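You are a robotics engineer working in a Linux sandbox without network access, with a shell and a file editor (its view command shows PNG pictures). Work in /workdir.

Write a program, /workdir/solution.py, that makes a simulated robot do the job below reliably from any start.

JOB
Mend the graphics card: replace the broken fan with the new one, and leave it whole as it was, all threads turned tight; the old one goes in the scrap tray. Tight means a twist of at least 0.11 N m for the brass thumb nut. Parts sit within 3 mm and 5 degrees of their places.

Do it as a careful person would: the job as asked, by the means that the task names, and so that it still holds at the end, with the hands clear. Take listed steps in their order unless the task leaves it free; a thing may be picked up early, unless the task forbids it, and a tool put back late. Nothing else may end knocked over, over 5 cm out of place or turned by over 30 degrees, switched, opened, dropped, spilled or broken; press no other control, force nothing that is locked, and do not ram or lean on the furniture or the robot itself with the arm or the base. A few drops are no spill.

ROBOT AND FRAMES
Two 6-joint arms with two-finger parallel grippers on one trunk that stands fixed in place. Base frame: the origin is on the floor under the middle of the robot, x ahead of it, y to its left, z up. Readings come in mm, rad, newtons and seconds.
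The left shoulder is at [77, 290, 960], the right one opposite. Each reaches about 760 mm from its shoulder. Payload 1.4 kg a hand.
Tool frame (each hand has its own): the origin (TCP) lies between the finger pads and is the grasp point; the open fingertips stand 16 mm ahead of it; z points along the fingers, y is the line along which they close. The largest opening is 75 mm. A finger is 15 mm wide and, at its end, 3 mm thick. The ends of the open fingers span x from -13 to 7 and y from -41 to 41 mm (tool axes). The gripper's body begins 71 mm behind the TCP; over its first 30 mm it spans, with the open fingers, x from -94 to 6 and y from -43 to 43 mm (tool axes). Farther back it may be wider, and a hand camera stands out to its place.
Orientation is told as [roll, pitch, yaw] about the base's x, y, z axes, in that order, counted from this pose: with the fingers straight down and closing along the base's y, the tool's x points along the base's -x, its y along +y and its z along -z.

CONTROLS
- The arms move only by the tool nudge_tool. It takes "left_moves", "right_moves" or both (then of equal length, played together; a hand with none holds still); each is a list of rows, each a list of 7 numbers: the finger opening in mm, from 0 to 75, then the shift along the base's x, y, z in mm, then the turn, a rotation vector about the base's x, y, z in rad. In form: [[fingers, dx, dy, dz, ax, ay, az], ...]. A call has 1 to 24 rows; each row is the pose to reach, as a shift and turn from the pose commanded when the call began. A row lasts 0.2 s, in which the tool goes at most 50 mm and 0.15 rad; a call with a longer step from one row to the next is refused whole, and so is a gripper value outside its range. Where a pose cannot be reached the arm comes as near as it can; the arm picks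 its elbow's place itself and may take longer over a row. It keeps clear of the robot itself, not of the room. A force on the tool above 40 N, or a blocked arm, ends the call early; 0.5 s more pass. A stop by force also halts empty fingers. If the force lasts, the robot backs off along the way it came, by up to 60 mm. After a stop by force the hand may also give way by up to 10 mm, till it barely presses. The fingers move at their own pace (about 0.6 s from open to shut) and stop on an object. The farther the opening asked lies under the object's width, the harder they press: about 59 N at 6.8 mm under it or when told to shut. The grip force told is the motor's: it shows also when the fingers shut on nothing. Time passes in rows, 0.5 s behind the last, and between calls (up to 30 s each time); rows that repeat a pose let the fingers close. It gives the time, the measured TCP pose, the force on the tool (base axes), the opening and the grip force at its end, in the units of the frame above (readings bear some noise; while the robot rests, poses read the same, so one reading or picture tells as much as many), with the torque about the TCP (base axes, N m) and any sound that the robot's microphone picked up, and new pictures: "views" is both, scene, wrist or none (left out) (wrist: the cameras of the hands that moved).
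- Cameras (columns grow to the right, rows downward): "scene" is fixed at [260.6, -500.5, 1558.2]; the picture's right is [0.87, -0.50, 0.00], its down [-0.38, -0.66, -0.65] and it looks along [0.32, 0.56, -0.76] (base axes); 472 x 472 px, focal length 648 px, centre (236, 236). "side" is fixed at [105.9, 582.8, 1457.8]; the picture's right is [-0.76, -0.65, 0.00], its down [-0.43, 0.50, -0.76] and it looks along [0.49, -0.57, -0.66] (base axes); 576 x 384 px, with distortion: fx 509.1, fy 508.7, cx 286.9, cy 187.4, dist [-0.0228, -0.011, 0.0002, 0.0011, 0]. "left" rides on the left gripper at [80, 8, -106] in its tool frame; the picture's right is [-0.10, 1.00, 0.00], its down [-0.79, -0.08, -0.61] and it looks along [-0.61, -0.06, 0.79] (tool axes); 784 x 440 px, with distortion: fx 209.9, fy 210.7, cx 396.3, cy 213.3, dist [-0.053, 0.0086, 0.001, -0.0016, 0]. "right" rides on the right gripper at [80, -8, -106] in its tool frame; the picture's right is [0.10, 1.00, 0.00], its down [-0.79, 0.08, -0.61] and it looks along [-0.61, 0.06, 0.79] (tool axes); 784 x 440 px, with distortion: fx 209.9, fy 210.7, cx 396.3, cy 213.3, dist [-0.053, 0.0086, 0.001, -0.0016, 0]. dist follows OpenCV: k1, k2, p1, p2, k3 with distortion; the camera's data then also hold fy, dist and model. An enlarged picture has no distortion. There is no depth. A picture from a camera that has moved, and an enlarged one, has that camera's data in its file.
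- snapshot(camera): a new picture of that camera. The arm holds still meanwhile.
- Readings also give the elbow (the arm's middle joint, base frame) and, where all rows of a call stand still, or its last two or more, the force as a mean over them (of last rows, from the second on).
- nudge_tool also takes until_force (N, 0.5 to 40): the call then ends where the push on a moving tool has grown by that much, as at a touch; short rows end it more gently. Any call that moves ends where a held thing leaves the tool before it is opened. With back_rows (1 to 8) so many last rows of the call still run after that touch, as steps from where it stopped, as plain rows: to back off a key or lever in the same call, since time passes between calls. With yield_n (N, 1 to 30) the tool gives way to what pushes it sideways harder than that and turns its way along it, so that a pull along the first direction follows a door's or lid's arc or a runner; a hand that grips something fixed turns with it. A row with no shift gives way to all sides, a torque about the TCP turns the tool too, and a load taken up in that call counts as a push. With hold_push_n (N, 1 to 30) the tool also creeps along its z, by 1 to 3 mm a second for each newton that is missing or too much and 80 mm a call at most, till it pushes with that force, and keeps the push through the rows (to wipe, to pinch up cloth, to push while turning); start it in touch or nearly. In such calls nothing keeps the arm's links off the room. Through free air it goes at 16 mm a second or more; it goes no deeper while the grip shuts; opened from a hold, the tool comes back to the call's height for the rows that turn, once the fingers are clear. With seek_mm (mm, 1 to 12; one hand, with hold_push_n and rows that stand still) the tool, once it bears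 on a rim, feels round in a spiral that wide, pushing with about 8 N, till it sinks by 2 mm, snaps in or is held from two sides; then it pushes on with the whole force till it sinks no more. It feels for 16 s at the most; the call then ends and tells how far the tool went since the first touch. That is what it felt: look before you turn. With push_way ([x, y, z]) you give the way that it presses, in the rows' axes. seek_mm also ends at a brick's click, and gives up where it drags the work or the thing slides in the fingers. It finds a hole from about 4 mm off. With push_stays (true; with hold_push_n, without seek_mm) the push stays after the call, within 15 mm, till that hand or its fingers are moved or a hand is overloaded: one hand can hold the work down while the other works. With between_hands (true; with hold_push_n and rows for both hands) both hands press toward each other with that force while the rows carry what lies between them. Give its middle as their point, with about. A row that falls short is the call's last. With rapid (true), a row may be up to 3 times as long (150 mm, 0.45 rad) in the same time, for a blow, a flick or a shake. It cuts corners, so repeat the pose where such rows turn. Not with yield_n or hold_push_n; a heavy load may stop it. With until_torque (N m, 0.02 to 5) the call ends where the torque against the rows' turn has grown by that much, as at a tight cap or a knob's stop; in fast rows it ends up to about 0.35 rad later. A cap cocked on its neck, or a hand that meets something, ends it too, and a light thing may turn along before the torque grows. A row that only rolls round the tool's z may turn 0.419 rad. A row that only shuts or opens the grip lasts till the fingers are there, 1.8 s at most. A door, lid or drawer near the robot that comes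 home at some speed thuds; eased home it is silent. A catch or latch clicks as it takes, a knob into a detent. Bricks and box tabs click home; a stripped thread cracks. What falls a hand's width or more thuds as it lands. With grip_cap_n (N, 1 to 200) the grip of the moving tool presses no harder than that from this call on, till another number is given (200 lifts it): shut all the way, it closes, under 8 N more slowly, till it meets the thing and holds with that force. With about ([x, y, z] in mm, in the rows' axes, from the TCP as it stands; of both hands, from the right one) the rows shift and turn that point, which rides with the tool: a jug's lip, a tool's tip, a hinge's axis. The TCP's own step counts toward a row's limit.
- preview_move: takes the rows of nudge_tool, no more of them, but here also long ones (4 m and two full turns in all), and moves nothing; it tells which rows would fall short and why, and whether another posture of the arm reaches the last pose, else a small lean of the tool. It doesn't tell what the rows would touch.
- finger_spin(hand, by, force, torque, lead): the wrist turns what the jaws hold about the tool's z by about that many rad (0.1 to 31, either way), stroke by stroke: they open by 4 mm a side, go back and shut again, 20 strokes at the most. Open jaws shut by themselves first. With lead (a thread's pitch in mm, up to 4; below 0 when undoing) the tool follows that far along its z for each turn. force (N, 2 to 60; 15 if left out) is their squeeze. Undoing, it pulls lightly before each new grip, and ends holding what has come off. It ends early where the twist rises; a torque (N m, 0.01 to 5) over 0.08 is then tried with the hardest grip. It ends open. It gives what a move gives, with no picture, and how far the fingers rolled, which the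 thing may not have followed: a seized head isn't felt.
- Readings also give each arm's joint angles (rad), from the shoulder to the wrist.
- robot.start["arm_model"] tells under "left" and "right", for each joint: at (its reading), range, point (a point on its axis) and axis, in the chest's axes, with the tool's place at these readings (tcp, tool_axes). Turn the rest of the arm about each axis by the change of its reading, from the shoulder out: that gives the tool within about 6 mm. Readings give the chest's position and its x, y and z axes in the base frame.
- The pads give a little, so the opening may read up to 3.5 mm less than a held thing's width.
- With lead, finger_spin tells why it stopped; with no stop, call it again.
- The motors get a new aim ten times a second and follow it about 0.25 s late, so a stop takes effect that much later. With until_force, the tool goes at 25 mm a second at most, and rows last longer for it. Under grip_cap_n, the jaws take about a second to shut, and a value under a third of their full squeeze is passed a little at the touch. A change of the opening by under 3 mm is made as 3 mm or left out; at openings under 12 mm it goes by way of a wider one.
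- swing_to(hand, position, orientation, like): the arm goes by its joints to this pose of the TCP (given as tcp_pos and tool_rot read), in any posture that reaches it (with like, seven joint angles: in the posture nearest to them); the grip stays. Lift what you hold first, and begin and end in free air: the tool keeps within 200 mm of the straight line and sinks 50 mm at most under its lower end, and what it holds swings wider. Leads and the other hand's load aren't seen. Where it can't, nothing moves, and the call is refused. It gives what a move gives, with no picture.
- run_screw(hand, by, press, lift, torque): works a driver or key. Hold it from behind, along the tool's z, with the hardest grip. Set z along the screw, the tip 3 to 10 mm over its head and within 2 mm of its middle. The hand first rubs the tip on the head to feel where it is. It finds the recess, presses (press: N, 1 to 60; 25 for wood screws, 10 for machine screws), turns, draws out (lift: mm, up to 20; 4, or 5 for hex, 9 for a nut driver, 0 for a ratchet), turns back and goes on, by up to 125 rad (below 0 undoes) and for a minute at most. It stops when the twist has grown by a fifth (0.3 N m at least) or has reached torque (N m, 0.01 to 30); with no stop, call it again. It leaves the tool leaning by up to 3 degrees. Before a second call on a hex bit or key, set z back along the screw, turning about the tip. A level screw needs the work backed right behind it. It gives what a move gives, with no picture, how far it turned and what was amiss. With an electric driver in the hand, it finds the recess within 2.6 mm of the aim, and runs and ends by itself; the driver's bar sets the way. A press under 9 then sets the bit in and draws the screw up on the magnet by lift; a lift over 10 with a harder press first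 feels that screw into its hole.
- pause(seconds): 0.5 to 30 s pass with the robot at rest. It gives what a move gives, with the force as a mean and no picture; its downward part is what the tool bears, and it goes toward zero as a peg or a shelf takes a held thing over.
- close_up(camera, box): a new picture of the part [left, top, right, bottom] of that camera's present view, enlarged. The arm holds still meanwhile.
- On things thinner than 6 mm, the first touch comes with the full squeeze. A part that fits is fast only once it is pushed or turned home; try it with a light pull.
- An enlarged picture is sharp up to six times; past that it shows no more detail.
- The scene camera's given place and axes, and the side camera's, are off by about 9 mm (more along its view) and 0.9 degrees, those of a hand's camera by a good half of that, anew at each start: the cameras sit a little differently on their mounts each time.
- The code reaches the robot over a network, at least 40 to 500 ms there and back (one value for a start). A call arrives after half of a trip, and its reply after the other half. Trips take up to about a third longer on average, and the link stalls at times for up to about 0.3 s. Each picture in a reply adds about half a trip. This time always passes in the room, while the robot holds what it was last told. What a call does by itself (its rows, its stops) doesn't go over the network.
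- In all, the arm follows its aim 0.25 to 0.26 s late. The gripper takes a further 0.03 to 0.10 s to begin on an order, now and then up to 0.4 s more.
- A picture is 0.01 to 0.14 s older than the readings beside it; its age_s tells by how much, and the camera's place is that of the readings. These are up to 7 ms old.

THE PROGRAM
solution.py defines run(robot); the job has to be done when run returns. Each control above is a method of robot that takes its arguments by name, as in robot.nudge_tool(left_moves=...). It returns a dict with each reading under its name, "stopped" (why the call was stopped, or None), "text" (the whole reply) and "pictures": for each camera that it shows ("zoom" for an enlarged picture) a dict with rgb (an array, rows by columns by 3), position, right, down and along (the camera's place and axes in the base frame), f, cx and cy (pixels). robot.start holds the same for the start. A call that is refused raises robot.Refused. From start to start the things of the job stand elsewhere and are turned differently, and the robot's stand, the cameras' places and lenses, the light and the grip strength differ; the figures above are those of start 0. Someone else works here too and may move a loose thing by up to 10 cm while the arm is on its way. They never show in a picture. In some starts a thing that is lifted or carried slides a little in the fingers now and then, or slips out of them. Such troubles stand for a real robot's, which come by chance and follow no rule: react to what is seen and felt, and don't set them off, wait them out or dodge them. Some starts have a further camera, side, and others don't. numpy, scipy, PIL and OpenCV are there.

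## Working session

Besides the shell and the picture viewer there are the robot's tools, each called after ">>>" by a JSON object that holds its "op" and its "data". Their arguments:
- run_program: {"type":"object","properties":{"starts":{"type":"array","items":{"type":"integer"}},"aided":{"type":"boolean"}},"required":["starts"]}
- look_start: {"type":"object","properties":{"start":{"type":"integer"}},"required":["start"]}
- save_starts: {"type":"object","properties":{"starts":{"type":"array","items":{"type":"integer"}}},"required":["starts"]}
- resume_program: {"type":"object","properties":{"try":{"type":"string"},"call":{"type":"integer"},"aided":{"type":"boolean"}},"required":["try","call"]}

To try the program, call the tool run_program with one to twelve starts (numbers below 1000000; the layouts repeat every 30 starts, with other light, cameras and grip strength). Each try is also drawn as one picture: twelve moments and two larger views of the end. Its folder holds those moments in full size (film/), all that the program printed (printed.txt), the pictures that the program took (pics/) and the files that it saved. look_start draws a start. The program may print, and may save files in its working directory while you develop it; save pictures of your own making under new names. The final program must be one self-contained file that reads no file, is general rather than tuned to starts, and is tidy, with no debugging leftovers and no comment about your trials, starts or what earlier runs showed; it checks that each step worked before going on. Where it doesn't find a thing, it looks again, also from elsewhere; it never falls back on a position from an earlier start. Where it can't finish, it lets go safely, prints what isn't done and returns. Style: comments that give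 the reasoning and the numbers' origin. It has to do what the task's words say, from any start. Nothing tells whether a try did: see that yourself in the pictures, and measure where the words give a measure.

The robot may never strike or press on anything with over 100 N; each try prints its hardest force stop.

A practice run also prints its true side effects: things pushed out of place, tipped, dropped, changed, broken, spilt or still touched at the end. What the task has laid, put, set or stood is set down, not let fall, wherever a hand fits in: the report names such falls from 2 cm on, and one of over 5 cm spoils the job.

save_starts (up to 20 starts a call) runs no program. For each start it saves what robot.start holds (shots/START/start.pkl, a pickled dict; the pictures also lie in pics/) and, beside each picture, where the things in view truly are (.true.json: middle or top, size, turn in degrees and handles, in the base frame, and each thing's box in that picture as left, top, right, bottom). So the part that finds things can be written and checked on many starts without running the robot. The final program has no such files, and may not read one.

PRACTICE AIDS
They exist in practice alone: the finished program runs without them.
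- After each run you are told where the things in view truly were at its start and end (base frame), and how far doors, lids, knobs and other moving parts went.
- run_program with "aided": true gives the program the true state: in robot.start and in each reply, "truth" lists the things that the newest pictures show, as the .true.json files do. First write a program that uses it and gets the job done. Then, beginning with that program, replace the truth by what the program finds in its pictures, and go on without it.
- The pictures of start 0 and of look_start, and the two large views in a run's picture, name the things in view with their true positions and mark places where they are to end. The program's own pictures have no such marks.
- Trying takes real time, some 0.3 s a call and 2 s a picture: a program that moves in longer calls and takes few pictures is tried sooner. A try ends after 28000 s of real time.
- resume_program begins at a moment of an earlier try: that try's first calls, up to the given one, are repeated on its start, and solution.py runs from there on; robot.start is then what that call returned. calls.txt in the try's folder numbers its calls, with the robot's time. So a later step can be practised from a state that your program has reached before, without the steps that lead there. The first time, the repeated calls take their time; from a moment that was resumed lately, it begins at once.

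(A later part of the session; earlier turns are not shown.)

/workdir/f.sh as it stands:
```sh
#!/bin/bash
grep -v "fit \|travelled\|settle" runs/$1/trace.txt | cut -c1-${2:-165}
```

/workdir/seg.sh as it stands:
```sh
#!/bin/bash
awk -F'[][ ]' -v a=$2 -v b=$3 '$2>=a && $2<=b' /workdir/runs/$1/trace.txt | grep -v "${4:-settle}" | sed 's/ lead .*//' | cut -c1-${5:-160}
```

View /workdir/runs/025_start62/film.png

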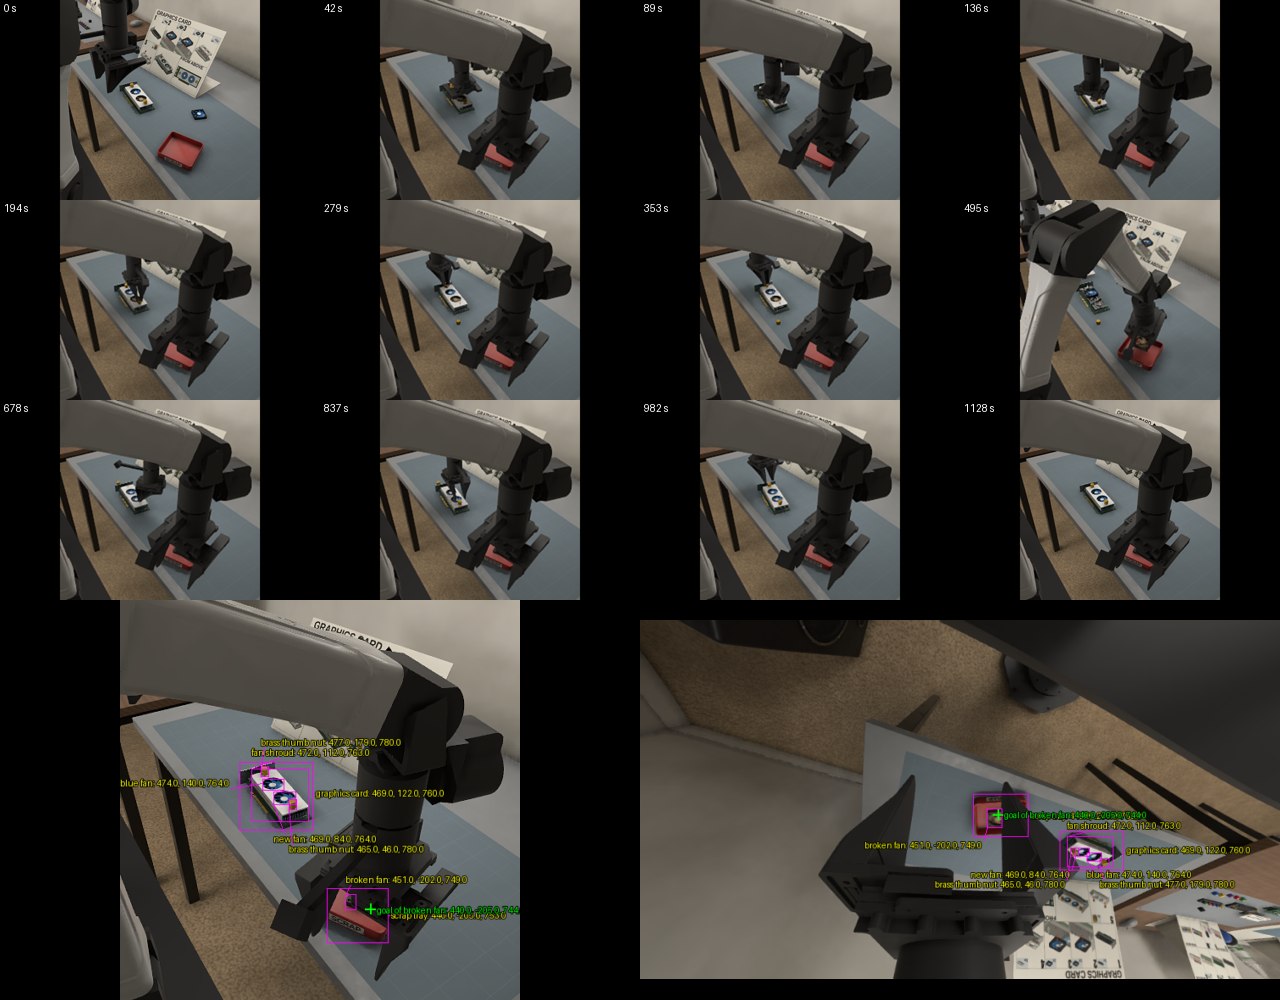

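>>> {"op": "run_program", "data": {"starts": [61,64,71,66,73,75,76,77,74,78,79,80], "aided": true}}

```text
start 61: the program ran to its end; ended at 900 s after 454 calls; force stops 0; side effects: none; picture: runs/026_start61/film.png
truly, at the start (base frame, mm): graphics card middle [318.0, 313.0, 760.0], turned -112.0 degrees; blue fan middle [327.0, 330.0, 764.0], turned -112.0 degrees; new fan middle [471.0, 153.0, 745.0], turned 18.0 degrees; fan shroud middle [317.0, 304.0, 763.0], turned -112.0 degrees; brass thumb nut middle [342.0, 366.0, 780.0], turned -112.0 degrees; brass thumb nut middle [292.0, 242.0, 780.0], turned -112.0 degrees; broken fan middle [307.0, 278.0, 764.0], turned -112.0 degrees; scrap tray top [278.0, 51.0, 744.0], turned 89.0 degrees; scrap tray middle [278.0, 51.0, 753.0], turned 89.0 degrees
truly, at the end (base frame, mm): graphics card middle [322.0, 314.0, 760.0], turned -108.0 degrees; blue fan middle [331.0, 331.0, 764.0], turned -108.0 degrees; new fan middle [314.0, 278.0, 764.0], turned 72.0 degrees; fan shroud middle [322.0, 304.0, 763.0], turned -108.0 degrees; brass thumb nut middle [342.0, 369.0, 780.0], turned -131.0 degrees; brass thumb nut middle [302.0, 241.0, 780.0], turned -143.0 degrees; broken fan middle [293.0, 50.0, 749.0], turned 121.0 degrees; scrap tray top [283.0, 53.0, 744.0], turned 91.0 degrees; scrap tray middle [283.0, 53.0, 753.0], turned 91.0 degrees; leaflet middle [706.0, 304.0, 873.0], turned -84.0 degrees
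The fan is replaced, both nuts are tight, and the broken fan is in the scrap tray.
calls 454 sim 900.0 real 1673

start 64: the program ran to its end; ended at 1142 s after 563 calls; force stops 0; side effects: none; picture: runs/026_start64/film.png
truly, at the start (base frame, mm): graphics card middle [466.0, 129.0, 760.0], turned -45.0 degrees; blue fan middle [454.0, 145.0, 764.0], turned -45.0 degrees; new fan middle [634.0, 107.0, 745.0], turned 177.0 degrees; fan shroud middle [474.0, 125.0, 763.0], turned -45.0 degrees; brass thumb nut middle [426.0, 172.0, 780.0], turned -45.0 degrees; brass thumb nut middle [522.0, 78.0, 780.0], turned -45.0 degrees; broken fan middle [494.0, 105.0, 764.0], turned -45.0 degrees; scrap tray top [438.0, -153.0, 744.0], turned 23.0 degrees; scrap tray middle [438.0, -153.0, 753.0], turned 23.0 degrees
truly, at the end (base frame, mm): graphics card middle [477.0, 130.0, 760.0], turned -43.0 degrees; blue fan middle [466.0, 146.0, 764.0], turned -43.0 degrees; new fan middle [506.0, 108.0, 764.0], turned 136.0 degrees; fan shroud middle [486.0, 126.0, 763.0], turned -44.0 degrees; brass thumb nut middle [437.0, 172.0, 780.0], turned 18.0 degrees; brass thumb nut middle [534.0, 80.0, 780.0], turned 62.0 degrees; broken fan middle [433.0, -149.0, 749.0], turned -147.0 degrees; scrap tray top [438.0, -153.0, 744.0], turned 24.0 degrees; scrap tray middle [438.0, -153.0, 753.0], turned 24.0 degrees
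Trying to fit the new fan: the card has moved.
The fan is replaced, both nuts are tight, and the broken fan is in the scrap tray.
calls 563 sim 1142.3 real 1918

start 71: the program ran to its end; ended at 1081 s after 580 calls; force stops 0; side effects: none; picture: runs/026_start71/film.png
truly, at the start (base frame, mm): graphics card middle [534.0, 263.0, 760.0], turned -155.0 degrees; blue fan middle [552.0, 268.0, 764.0], turned -155.0 degrees; new fan middle [543.0, 55.0, 745.0], turned 121.0 degrees; fan shroud middle [527.0, 257.0, 763.0], turned -155.0 degrees; brass thumb nut middle [588.0, 284.0, 780.0], turned -155.0 degrees; brass thumb nut middle [466.0, 229.0, 780.0], turned -155.0 degrees; broken fan middle [502.0, 245.0, 764.0], turned -155.0 degrees; scrap tray top [423.0, -82.0, 744.0], turned -67.0 degrees; scrap tray middle [423.0, -82.0, 753.0], turned -67.0 degrees
truly, at the end (base frame, mm): graphics card middle [540.0, 261.0, 760.0], turned -155.0 degrees; blue fan middle [559.0, 266.0, 764.0], turned -155.0 degrees; new fan middle [508.0, 243.0, 764.0], turned -155.0 degrees; fan shroud middle [534.0, 254.0, 763.0], turned -155.0 degrees; brass thumb nut middle [594.0, 283.0, 780.0], turned -142.0 degrees; brass thumb nut middle [472.0, 227.0, 780.0], turned -176.0 degrees; broken fan middle [424.0, -83.0, 749.0], turned 120.0 degrees; scrap tray top [423.0, -82.0, 744.0], turned -67.0 degrees; scrap tray middle [423.0, -82.0, 753.0], turned -67.0 degrees
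The fan is replaced, both nuts are tight, and the broken fan is in the scrap tray.
calls 580 sim 1081.2 real 1812

start 66: the program ran to its end; ended at 1360 s after 645 calls; force stops 0; side effects: none; picture: runs/026_start66/film.png
truly, at the start (base frame, mm): graphics card middle [447.0, 171.0, 760.0], turned -130.0 degrees; blue fan middle [462.0, 183.0, 764.0], turned -130.0 degrees; new fan middle [596.0, 174.0, 745.0], turned -16.0 degrees; fan shroud middle [444.0, 162.0, 763.0], turned -130.0 degrees; brass thumb nut middle [487.0, 213.0, 780.0], turned -130.0 degrees; brass thumb nut middle [401.0, 111.0, 780.0], turned -130.0 degrees; broken fan middle [426.0, 141.0, 764.0], turned -130.0 degrees; scrap tray top [558.0, -62.0, 744.0], turned -63.0 degrees; scrap tray middle [558.0, -62.0, 753.0], turned -63.0 degrees
truly, at the end (base frame, mm): graphics card middle [423.0, 79.0, 760.0], turned 52.0 degrees; blue fan middle [409.0, 66.0, 764.0], turned 52.0 degrees; new fan middle [444.0, 109.0, 764.0], turned -128.0 degrees; fan shroud middle [426.0, 88.0, 763.0], turned 53.0 degrees; brass thumb nut middle [393.0, 16.0, 780.0], turned -65.0 degrees; brass thumb nut middle [467.0, 141.0, 780.0], turned 14.0 degrees; broken fan middle [566.0, -55.0, 749.0], turned -148.0 degrees; scrap tray top [558.0, -62.0, 744.0], turned -63.0 degrees; scrap tray middle [558.0, -62.0, 753.0], turned -63.0 degrees
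Trying to screw on the thumb nut by the bracket: the thumb nut by the bracket is not on its stud.
Trying to screw on the thumb nut by the bracket: the thumb nut by the bracket is not where it was.
Trying to screw on the thumb nut by the bracket: the thumb nut by the bracket is not where it was.
Trying to screw on the thumb nut by the bracket: the thumb nut by the bracket is not where it was.
Trying to screw on the thumb nut by the bracket: the thumb nut by the bracket is not where it was.
Trying to screw on the thumb nut by the bracket: the thumb nut by the bracket is not where it was.
Trying to screw on the thumb nut by the bracket: the thumb nut by the bracket is not where it was.
Trying to screw on the thumb nut by the bracket: the thumb nut by the bracket is not where it was.
Not done: screw on the thumb nut by the bracket; put the card back; take the hands clear
calls 645 sim 1360.0 real 2132

start 73: the program ran to its end; ended at 1158 s after 545 calls; force stops 0; side effects: none; picture: runs/026_start73/film.png
truly, at the start (base frame, mm): graphics card middle [553.0, 225.0, 760.0], turned -51.0 degrees; blue fan middle [543.0, 242.0, 764.0], turned -51.0 degrees; new fan middle [328.0, -154.0, 745.0], turned 42.0 degrees; fan shroud middle [561.0, 220.0, 763.0], turned -51.0 degrees; brass thumb nut middle [519.0, 272.0, 780.0], turned -51.0 degrees; brass thumb nut middle [603.0, 168.0, 780.0], turned -51.0 degrees; broken fan middle [579.0, 198.0, 764.0], turned -51.0 degrees; scrap tray top [434.0, -5.0, 744.0], turned 81.0 degrees; scrap tray middle [434.0, -5.0, 753.0], turned 81.0 degrees
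truly, at the end (base frame, mm): graphics card middle [550.0, 236.0, 760.0], turned -48.0 degrees; blue fan middle [540.0, 252.0, 764.0], turned -48.0 degrees; new fan middle [577.0, 211.0, 764.0], turned 42.0 degrees; fan shroud middle [559.0, 231.0, 763.0], turned -48.0 degrees; brass thumb nut middle [513.0, 281.0, 780.0], turned 25.0 degrees; brass thumb nut middle [603.0, 182.0, 780.0], turned -79.0 degrees; broken fan middle [433.0, -9.0, 749.0], turned -90.0 degrees; scrap tray top [434.0, -5.0, 744.0], turned 81.0 degrees; scrap tray middle [434.0, -5.0, 753.0], turned 81.0 degrees
The fan is replaced, both nuts are tight, and the broken fan is in the scrap tray.
calls 545 sim 1157.5 real 1913

start 75: the program ran to its end; ended at 1179 s after 534 calls; force stops 0; side effects: none; picture: runs/026_start75/film.png
truly, at the start (base frame, mm): graphics card middle [412.0, 116.0, 760.0], turned -54.0 degrees; blue fan middle [403.0, 133.0, 764.0], turned -54.0 degrees; new fan middle [370.0, -179.0, 745.0], turned -123.0 degrees; fan shroud middle [420.0, 110.0, 763.0], turned -54.0 degrees; brass thumb nut middle [380.0, 164.0, 780.0], turned -54.0 degrees; brass thumb nut middle [459.0, 56.0, 780.0], turned -54.0 degrees; broken fan middle [436.0, 88.0, 764.0], turned -54.0 degrees; scrap tray top [520.0, -100.0, 744.0], turned -90.0 degrees; scrap tray middle [520.0, -100.0, 753.0], turned -90.0 degrees
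truly, at the end (base frame, mm): graphics card middle [404.0, 113.0, 760.0], turned -54.0 degrees; blue fan middle [395.0, 131.0, 764.0], turned -55.0 degrees; new fan middle [427.0, 85.0, 764.0], turned -145.0 degrees; fan shroud middle [411.0, 108.0, 763.0], turned -55.0 degrees; brass thumb nut middle [373.0, 162.0, 780.0], turned 55.0 degrees; brass thumb nut middle [451.0, 53.0, 780.0], turned -50.0 degrees; broken fan middle [525.0, -106.0, 749.0], turned -31.0 degrees; scrap tray top [520.0, -100.0, 744.0], turned -90.0 degrees; scrap tray middle [520.0, -100.0, 753.0], turned -90.0 degrees; leaflet middle [675.0, 260.0, 873.0], turned -91.0 degrees
The fan is replaced, both nuts are tight, and the broken fan is in the scrap tray.
calls 534 sim 1179.0 real 1871

start 76: the program ran to its end; ended at 1092 s after 559 calls; force stops 0; side effects: none; picture: runs/026_start76/film.png
truly, at the start (base frame, mm): graphics card middle [433.0, 118.0, 760.0], turned -20.0 degrees; blue fan middle [416.0, 127.0, 764.0], turned -20.0 degrees; new fan middle [458.0, -147.0, 745.0], turned -112.0 degrees; fan shroud middle [442.0, 118.0, 763.0], turned -20.0 degrees; brass thumb nut middle [379.0, 140.0, 780.0], turned -20.0 degrees; brass thumb nut middle [506.0, 95.0, 780.0], turned -20.0 degrees; broken fan middle [469.0, 108.0, 764.0], turned -20.0 degrees; scrap tray top [570.0, -150.0, 744.0], turned -90.0 degrees; scrap tray middle [570.0, -150.0, 753.0], turned -90.0 degrees
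truly, at the end (base frame, mm): graphics card middle [451.0, 114.0, 760.0], turned -19.0 degrees; blue fan middle [434.0, 124.0, 764.0], turned -19.0 degrees; new fan middle [487.0, 106.0, 764.0], turned -19.0 degrees; fan shroud middle [460.0, 115.0, 763.0], turned -19.0 degrees; brass thumb nut middle [397.0, 137.0, 780.0], turned 40.0 degrees; brass thumb nut middle [524.0, 92.0, 780.0], turned 7.0 degrees; broken fan middle [574.0, -150.0, 749.0], turned 30.0 degrees; scrap tray top [569.0, -148.0, 744.0], turned -90.0 degrees; scrap tray middle [569.0, -148.0, 753.0], turned -90.0 degrees
The fan is replaced, both nuts are tight, and the broken fan is in the scrap tray.
calls 559 sim 1092.2 real 1879

start 77: the program ran to its end; ended at 976 s after 521 calls; force stops 0; side effects: none; picture: runs/026_start77/film.png
truly, at the start (base frame, mm): graphics card middle [510.0, 346.0, 760.0], turned -103.0 degrees; blue fan middle [517.0, 364.0, 764.0], turned -103.0 degrees; new fan middle [333.0, 108.0, 745.0], turned -134.0 degrees; fan shroud middle [511.0, 337.0, 763.0], turned -103.0 degrees; brass thumb nut middle [526.0, 402.0, 780.0], turned -103.0 degrees; brass thumb nut middle [496.0, 271.0, 780.0], turned -103.0 degrees; broken fan middle [505.0, 309.0, 764.0], turned -103.0 degrees; scrap tray top [379.0, -10.0, 744.0], turned -166.0 degrees; scrap tray middle [379.0, -10.0, 753.0], turned -166.0 degrees
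truly, at the end (base frame, mm): graphics card middle [506.0, 347.0, 760.0], turned -103.0 degrees; blue fan middle [514.0, 365.0, 764.0], turned -103.0 degrees; new fan middle [501.0, 310.0, 764.0], turned -13.0 degrees; fan shroud middle [508.0, 337.0, 763.0], turned -103.0 degrees; brass thumb nut middle [522.0, 403.0, 780.0], turned -87.0 degrees; brass thumb nut middle [491.0, 273.0, 780.0], turned -132.0 degrees; broken fan middle [381.0, -10.0, 749.0], turned 150.0 degrees; scrap tray top [379.0, -10.0, 744.0], turned -166.0 degrees; scrap tray middle [379.0, -10.0, 753.0], turned -166.0 degrees
The fan is replaced, both nuts are tight, and the broken fan is in the scrap tray.
calls 521 sim 975.7 real 1742

start 74: the program ran to its end; ended at 1058 s after 496 calls; force stops 0; side effects: none; picture: runs/026_start74/film.png
truly, at the start (base frame, mm): graphics card middle [384.0, 259.0, 760.0], turned -75.0 degrees; blue fan middle [381.0, 278.0, 764.0], turned -75.0 degrees; new fan middle [506.0, 125.0, 745.0], turned 113.0 degrees; fan shroud middle [389.0, 251.0, 763.0], turned -75.0 degrees; brass thumb nut middle [371.0, 316.0, 780.0], turned -75.0 degrees; brass thumb nut middle [406.0, 187.0, 780.0], turned -75.0 degrees; broken fan middle [396.0, 224.0, 764.0], turned -75.0 degrees; scrap tray top [375.0, -44.0, 744.0], turned 5.0 degrees; scrap tray middle [375.0, -44.0, 753.0], turned 5.0 degrees
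truly, at the end (base frame, mm): graphics card middle [381.0, 254.0, 760.0], turned -80.0 degrees; blue fan middle [381.0, 274.0, 764.0], turned -80.0 degrees; new fan middle [391.0, 218.0, 764.0], turned 10.0 degrees; fan shroud middle [386.0, 245.0, 763.0], turned -80.0 degrees; brass thumb nut middle [374.0, 312.0, 780.0], turned -10.0 degrees; brass thumb nut middle [397.0, 180.0, 780.0], turned -66.0 degrees; broken fan middle [377.0, -45.0, 749.0], turned 30.0 degrees; scrap tray top [375.0, -44.0, 744.0], turned 5.0 degrees; scrap tray middle [375.0, -44.0, 753.0], turned 5.0 degrees
The fan is replaced, both nuts are tight, and the broken fan is in the scrap tray.
calls 496 sim 1057.7 real 1797

start 78: the program ran to its end; ended at 1005 s after 467 calls; force stops 0; side effects: none; picture: runs/026_start78/film.png
truly, at the start (base frame, mm): graphics card middle [442.0, 190.0, 760.0], turned -137.0 degrees; blue fan middle [458.0, 201.0, 764.0], turned -137.0 degrees; new fan middle [281.0, -59.0, 745.0], turned -46.0 degrees; fan shroud middle [438.0, 182.0, 763.0], turned -137.0 degrees; brass thumb nut middle [487.0, 228.0, 780.0], turned -137.0 degrees; brass thumb nut middle [388.0, 137.0, 780.0], turned -137.0 degrees; broken fan middle [417.0, 163.0, 764.0], turned -137.0 degrees; scrap tray top [435.0, -33.0, 744.0], turned -7.0 degrees; scrap tray middle [435.0, -33.0, 753.0], turned -7.0 degrees; leaflet middle [720.0, 160.0, 873.0], turned -105.0 degrees
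truly, at the end (base frame, mm): graphics card middle [439.0, 192.0, 760.0], turned -137.0 degrees; blue fan middle [455.0, 203.0, 764.0], turned -137.0 degrees; new fan middle [414.0, 165.0, 764.0], turned 43.0 degrees; fan shroud middle [435.0, 184.0, 763.0], turned -138.0 degrees; brass thumb nut middle [483.0, 230.0, 780.0], turned -163.0 degrees; brass thumb nut middle [385.0, 139.0, 780.0], turned -164.0 degrees; broken fan middle [436.0, -34.0, 749.0], turned -120.0 degrees; scrap tray top [435.0, -33.0, 744.0], turned -7.0 degrees; scrap tray middle [435.0, -33.0, 753.0], turned -7.0 degrees
The fan is replaced, both nuts are tight, and the broken fan is in the scrap tray.
calls 467 sim 1005.0 real 1763

start 79: the program ran to its end; ended at 1137 s after 574 calls; force stops 0; side effects: none; picture: runs/026_start79/film.png
truly, at the start (base frame, mm): graphics card middle [458.0, 206.0, 760.0], turned -24.0 degrees; blue fan middle [441.0, 216.0, 764.0], turned -24.0 degrees; new fan middle [460.0, -56.0, 745.0], turned 166.0 degrees; fan shroud middle [467.0, 205.0, 763.0], turned -24.0 degrees; brass thumb nut middle [406.0, 232.0, 780.0], turned -24.0 degrees; brass thumb nut middle [528.0, 178.0, 780.0], turned -24.0 degrees; broken fan middle [493.0, 194.0, 764.0], turned -24.0 degrees; scrap tray top [570.0, -150.0, 744.0], turned -90.0 degrees; scrap tray middle [570.0, -150.0, 753.0], turned -90.0 degrees
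truly, at the end (base frame, mm): graphics card middle [468.0, 216.0, 760.0], turned -20.0 degrees; blue fan middle [451.0, 225.0, 764.0], turned -20.0 degrees; new fan middle [503.0, 205.0, 764.0], turned 160.0 degrees; fan shroud middle [476.0, 216.0, 763.0], turned -21.0 degrees; brass thumb nut middle [414.0, 239.0, 780.0], turned 89.0 degrees; brass thumb nut middle [540.0, 192.0, 780.0], turned -99.0 degrees; broken fan middle [581.0, -157.0, 749.0], turned -89.0 degrees; scrap tray top [571.0, -157.0, 744.0], turned -90.0 degrees; scrap tray middle [571.0, -157.0, 753.0], turned -90.0 degrees
Trying to fit the shroud: the left arm cannot reach [487.  53. 767.].
The fan is replaced, both nuts are tight, and the broken fan is in the scrap tray.
calls 574 sim 1136.8 real 1879

start 80: the program ran to its end; ended at 55 s after 27 calls; force stops 0; side effects: none; picture: runs/026_start80/film.png
truly, at the start (base frame, mm): graphics card middle [554.0, 99.0, 760.0], turned -104.0 degrees; blue fan middle [562.0, 117.0, 764.0], turned -104.0 degrees; new fan middle [437.0, -32.0, 745.0], turned 88.0 degrees; fan shroud middle [555.0, 89.0, 763.0], turned -104.0 degrees; brass thumb nut middle [571.0, 154.0, 780.0], turned -104.0 degrees; brass thumb nut middle [539.0, 24.0, 780.0], turned -104.0 degrees; broken fan middle [549.0, 62.0, 764.0], turned -104.0 degrees; scrap tray top [520.0, -250.0, 744.0], turned -90.0 degrees; scrap tray middle [520.0, -250.0, 753.0], turned -90.0 degrees
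truly, at the end (base frame, mm): graphics card middle [554.0, 99.0, 760.0], turned -104.0 degrees; blue fan middle [562.0, 117.0, 764.0], turned -104.0 degrees; new fan middle [437.0, -32.0, 745.0], turned 88.0 degrees; fan shroud middle [555.0, 89.0, 763.0], turned -104.0 degrees; brass thumb nut middle [571.0, 154.0, 780.0], turned -104.0 degrees; brass thumb nut middle [539.0, 24.0, 780.0], turned -104.0 degrees; broken fan middle [549.0, 62.0, 764.0], turned -104.0 degrees; scrap tray top [520.0, -250.0, 744.0], turned -90.0 degrees; scrap tray middle [520.0, -250.0, 753.0], turned -90.0 degrees
Trying to bring the card within reach: the card is out of reach.
Trying to bring the card within reach: the card is out of reach.
Trying to bring the card within reach: the card is out of reach.
Trying to bring the card within reach: the left arm cannot reach [ 266.  359. 1032.].
Trying to bring the card within reach: the left arm cannot reach [ 266.  359. 1032.].
Trying to bring the card within reach: the left arm cannot reach [ 266.  359. 1032.].
Trying to bring the card within reach: the left arm cannot reach [ 266.  359. 1032.].
Trying to bring the card within reach: the left arm cannot reach [ 266.  359. 1032.].
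Not done: bring the card within reach; take off the thumb nut at the card's end; take off the thumb nut by the bracket; take off the shroud; put the broken fan in the scrap tray; fit the new fan; fit the shroud; screw on the thumb nut at the card's end; screw on the thumb nut by the bracket; put the card back; take the hands clear
calls 27 sim 54.5 real 131
```

```bash
cd /workdir; cp -r src src_c7; grep -n "TROUBLE\|CHECKPOINT" runs/026_start66/trace.txt | cut -c1-130; ./f.sh 026_start80 | head -60
```

```text
1:[0 []] CHECKPOINT find the card, the new fan and the tray
23:[20 34.0] CHECKPOINT bring the card within reach
33:[27 51.4] CHECKPOINT take off the thumb nut at the card's end
94:[89 226.2] CHECKPOINT take off the thumb nut by the bracket
155:[153 398.0] CHECKPOINT take off the shroud
171:[166 426.9] CHECKPOINT put the broken fan in the scrap tray
194:[197 479.0] CHECKPOINT fit the new fan
250:[242 563.1] CHECKPOINT fit the shroud
287:[266 600.6] CHECKPOINT screw on the thumb nut at the card's end
390:[360 816.6] CHECKPOINT screw on the thumb nut by the bracket
490:[431 912.2] TROUBLE the thumb nut by the bracket is not on its stud
527:[465 978.5] TROUBLE the thumb nut by the bracket is not where it was
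564:[497 1042.8] TROUBLE the thumb nut by the bracket is not where it was
595:[523 1100.0] TROUBLE the thumb nut by the bracket is not where it was
626:[551 1158.2] TROUBLE the thumb nut by the bracket is not where it was
664:[584 1223.1] TROUBLE the thumb nut by the bracket is not where it was
694:[611 1282.5] TROUBLE the thumb nut by the bracket is not where it was
730:[642 1347.6] TROUBLE the thumb nut by the bracket is not where it was
[0 []] CHECKPOINT find the card, the new fan and the tray
[3 7.5]   hand-eye left True [ 2.7 -1.1  4.1 -0.5  0.2  0.3]
[4 7.5]   hand-eye right True [-3.4 -2.6  5.2  0.1  0.2 -0.1]
[10 12.1]   scan right card False  truth@10 [555, 89, 763, -104, 0]
[11 12.1]   scan right new fan True [434.5 -28.2 750.   -1.7   0. ] truth@11 [437, -32, 745, 88, 0]
[12 12.1]   scan right scrap tray True [ 517.9 -247.3  766.   -89.7    0. ] truth@12 [520, -250, 753, -90, 0]
[16 21.4]   scan right card False  truth@16 [555, 89, 763, -104, 0]
[21 29.4]   scan left card True [ 558.4   86.9  772.  -103.4    0. ] truth@21 [555, 89, 763, -104, 0]
[23 35.2] CHECKPOINT bring the card within reach
[23 35.2] TROUBLE the card is out of reach
[24 41.4] TROUBLE the card is out of reach
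[25 47.2] TROUBLE the card is out of reach
```

View /workdir/runs/026_start66/film.png

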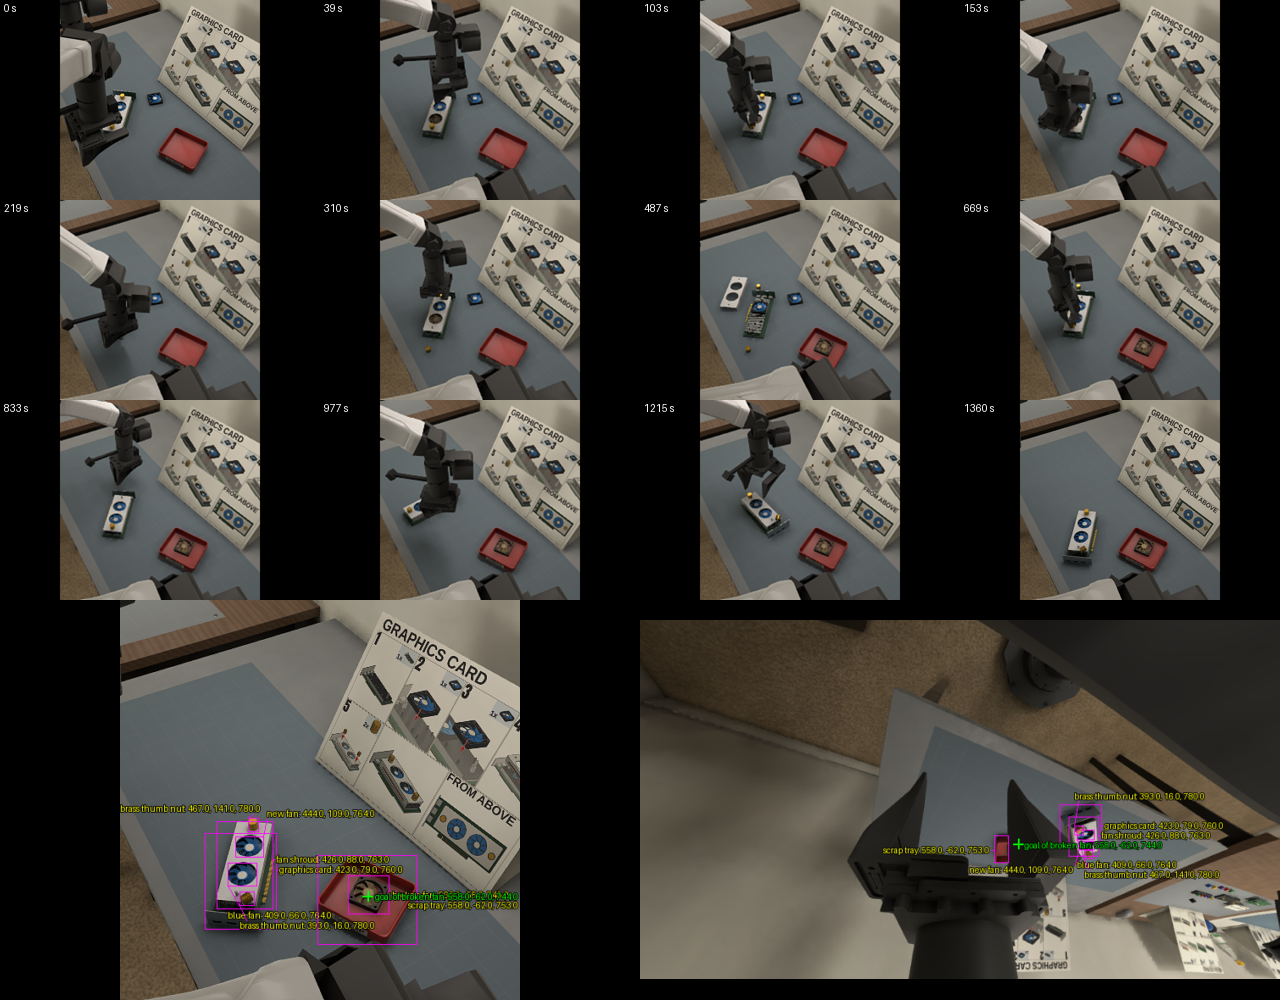

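```bash
cd /workdir && ./seg.sh 026_start66 362 466 "settle\|travelled" 150 | grep -v "fit " | head -90
```

```text
[362 821.9]    saw thumb nut by the bracket [505.2 296.4 756.  141.8   0. ]  truth@362 [509, 297, 748, -89, 0] [402, 111, 780, -167, 0]
[364 824.6]    saw thumb nut by the bracket [504.9 296.4 756.  141.6   0.1]  truth@364 [509, 297, 748, -89, 0] [402, 111, 780, -167, 0]
[366 827.3]    saw thumb nut by the bracket [505.2 296.  756.  141.2   0.2]  truth@366 [509, 297, 748, -89, 0] [402, 111, 780, -167, 0]
[369 833.5]   picked [503.2 296.1 778.4 141.2   0.5] F [0.0, 0.4, -4.2] T [-0.03, -0.02, -0.03] gap 14.7
[371 836.5]    on card  the bracket [  4.8  21.9  23.    1.7   1.4 -90.1] truth@371 [500, 196, 804, -90, 1] [402, 111, 780, -167, 0]
[374 841.9]    on card  the bracket [ -1.9  18.7  -1.1  -0.1   0.4 -90.1] truth@374 [502, 204, 780, -94, 2] [402, 111, 780, -167, 0]
[376 845.5]    on card  the bracket [ -1.7   0.8  23.9   0.4   0.2 -90.3] truth@376 [488, 215, 805, -94, 2] [402, 111, 780, -167, 0]
[378 847.6]    on card  the bracket [  0.4   1.7  14.4   0.2   0.4 -89.8] truth@378 [488, 213, 796, -93, 2] [402, 111, 780, -167, 0]
[381 850.4]    on card  the bracket [ -2.2   3.3   9.9   0.6  -0.3 -92.4] truth@381 [490, 214, 792, -95, 2] [402, 111, 780, -167, 0]
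[384 853.0]    on card  the bracket [  0.7  -1.    9.4  -0.6   0.1 -89.1] truth@384 [485, 215, 791, -92, 2] [402, 111, 780, -167, 0]
[387 855.7]    on card  the bracket [ -0.5   1.2  10.5  -0.4   0.7 -88.9] truth@387 [488, 214, 792, -92, 3] [402, 111, 780, -167, 0]
[388 858.5]    dip [-1.8  0.3 -4.   0.1  0.6 -0. ] slant [ 0.42 -0.07]
[390 860.7]    on card  the bracket [ -1.    1.8   6.8   0.3   0.6 -90.2] truth@390 [488, 214, 788, -94, 2] [402, 111, 780, -167, 0]
[392 863.1]    on card  the bracket [ -0.7   1.2   8.5   0.4   0.4 -90.3] truth@392 [488, 214, 790, -94, 2] [402, 111, 780, -167, 0]
[395 865.8]    on card  the bracket [  0.2  -1.3  12.5   0.6  -0.3 -91. ] truth@395 [485, 215, 795, -94, 2] [402, 111, 780, -167, 0]
[397 867.4]    on card  the bracket [ -0.9   1.5  11.2   0.7   0.  -90.5] truth@397 [488, 214, 793, -94, 2] [402, 111, 780, -167, 0]
[398 870.1]    dip [ 0.  -0.  -1.9  0.   0.2  0.1] slant [ 0.42 -0.07]
[400 872.8]    on card  the bracket [ -1.1   1.1   6.8  -0.4   0.5 -89.5] truth@400 [488, 215, 788, -93, 2] [402, 111, 780, -167, 0]
[402 875.1]    on card  the bracket [  0.4   0.8   7.4  -0.3  -0.2 -90. ] truth@402 [486, 214, 790, -93, 2] [402, 111, 780, -167, 0]
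[405 877.7]    on card  the bracket [ -0.6   1.5  13.7  -0.    0.5 -90.6] truth@405 [488, 214, 796, -94, 3] [402, 111, 780, -167, 0]
[408 880.5]    on card  the bracket [  1.7  -2.    8.5  -0.2  -0.5 -91.2] truth@408 [483, 215, 791, -95, 2] [402, 111, 780, -167, 0]
[411 883.0]    on card  the bracket [ -0.8   2.   11.5   0.1   0.4 -91.6] truth@411 [488, 214, 794, -95, 3] [402, 111, 780, -167, 0]
[413 884.6]    on card  the bracket [  1.5  -2.2   9.4  -0.6  -0.1 -91.5] truth@413 [484, 215, 791, -95, 2] [402, 111, 780, -167, 0]
[416 887.2]    on card  the bracket [ -1.3   3.7  12.4   0.1   0.8 -91.1] truth@416 [490, 213, 795, -95, 3] [402, 111, 780, -167, 0]
[419 889.9]    on card  the bracket [  1.1  -1.7   8.4  -0.3  -0.3 -92. ] truth@419 [484, 215, 791, -96, 2] [402, 111, 780, -167, 0]
[422 892.4]    on card  the bracket [  0.2   0.4   9.7  -0.1   0.1 -91.7] truth@422 [486, 214, 792, -95, 2] [402, 111, 780, -167, 0]
[423 895.2]    dip [-1.   0.2 -3.2  0.1  0.4 -0. ] slant [ 0.42 -0.08]
[425 897.4]    on card  the bracket [  0.3   1.7   6.1  -0.1   0.3 -90. ] truth@425 [487, 213, 788, -94, 2] [402, 111, 780, -167, 0]
[426 901.6]    turned [-2.3  1. ] rise 4.41 roll -2.0 F [6.5, -3.1, -1.1] T [0.05, 0.04, 0.05] gap 14.5
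[431 912.2] TROUBLE the thumb nut by the bracket is not on its stud
[434 915.7]   scan left thumb nut by the bracket False  truth@434 [478, 233, 780, 109, 85] [402, 111, 780, -167, 0]
[439 924.8]   scan left thumb nut by the bracket True [ 395.2  113.7  791.2 -129.4    0. ] truth@439 [478, 233, 780, 109, 85] [402, 111, 780, -167, 0]
[439 924.8]   pick left card lean 0 roll 1.22 stretch 0.791 strain 6
[441 931.5]    saw card [ 439.5  161.6  772.6 -129.8    0.6] learnt truth@441 [444, 162, 763, -129, 0]
[443 934.0]    saw card [ 439.4  161.8  772.3 -129.9    0.6] learnt truth@443 [444, 162, 763, -129, 0]
[445 937.0]    saw card [ 439.6  162.   772.3 -129.8    0.4] learnt truth@445 [444, 162, 763, -129, 0]
[447 942.6]   picked [ 432.   164.9  782.1 -129.8    2.4] F [0.1, 0.8, -8.8] T [-0.1, -0.06, 0.01] gap 58.4
[447 942.6]   set_down left card [ 430.   220.   772.  -174.4    0. ]
[450 950.9]   let_go [ 428.7  218.9  771.6 -174.3    0.2] F [-0.9, 1.4, 5.9] T [-0.27, -0.12, -0.06] gap 58.4
[454 957.8]    saw card [ 427.9  218.8  772.9 -174.4    0.2] learnt truth@454 [432, 220, 763, -173, 0]
[456 962.3]    saw card [ 428.8  219.4  772.2 -174.3    0.3] learnt truth@456 [432, 220, 763, -173, 0]
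[459 970.9]    saw card [ 428.   219.4  771.8 -174.4    0.6] learnt truth@459 [432, 220, 763, -173, 0]
[459 970.9]   pick left thumb nut by the bracket lean 0 roll -0.18 stretch 0.802 strain 0
[465 978.5]   scan left thumb nut by the bracket False  truth@465 [506, 246, 780, 65, 85] [366, 213, 780, 148, 0]
[465 978.5] TROUBLE the thumb nut by the bracket is not where it was
```

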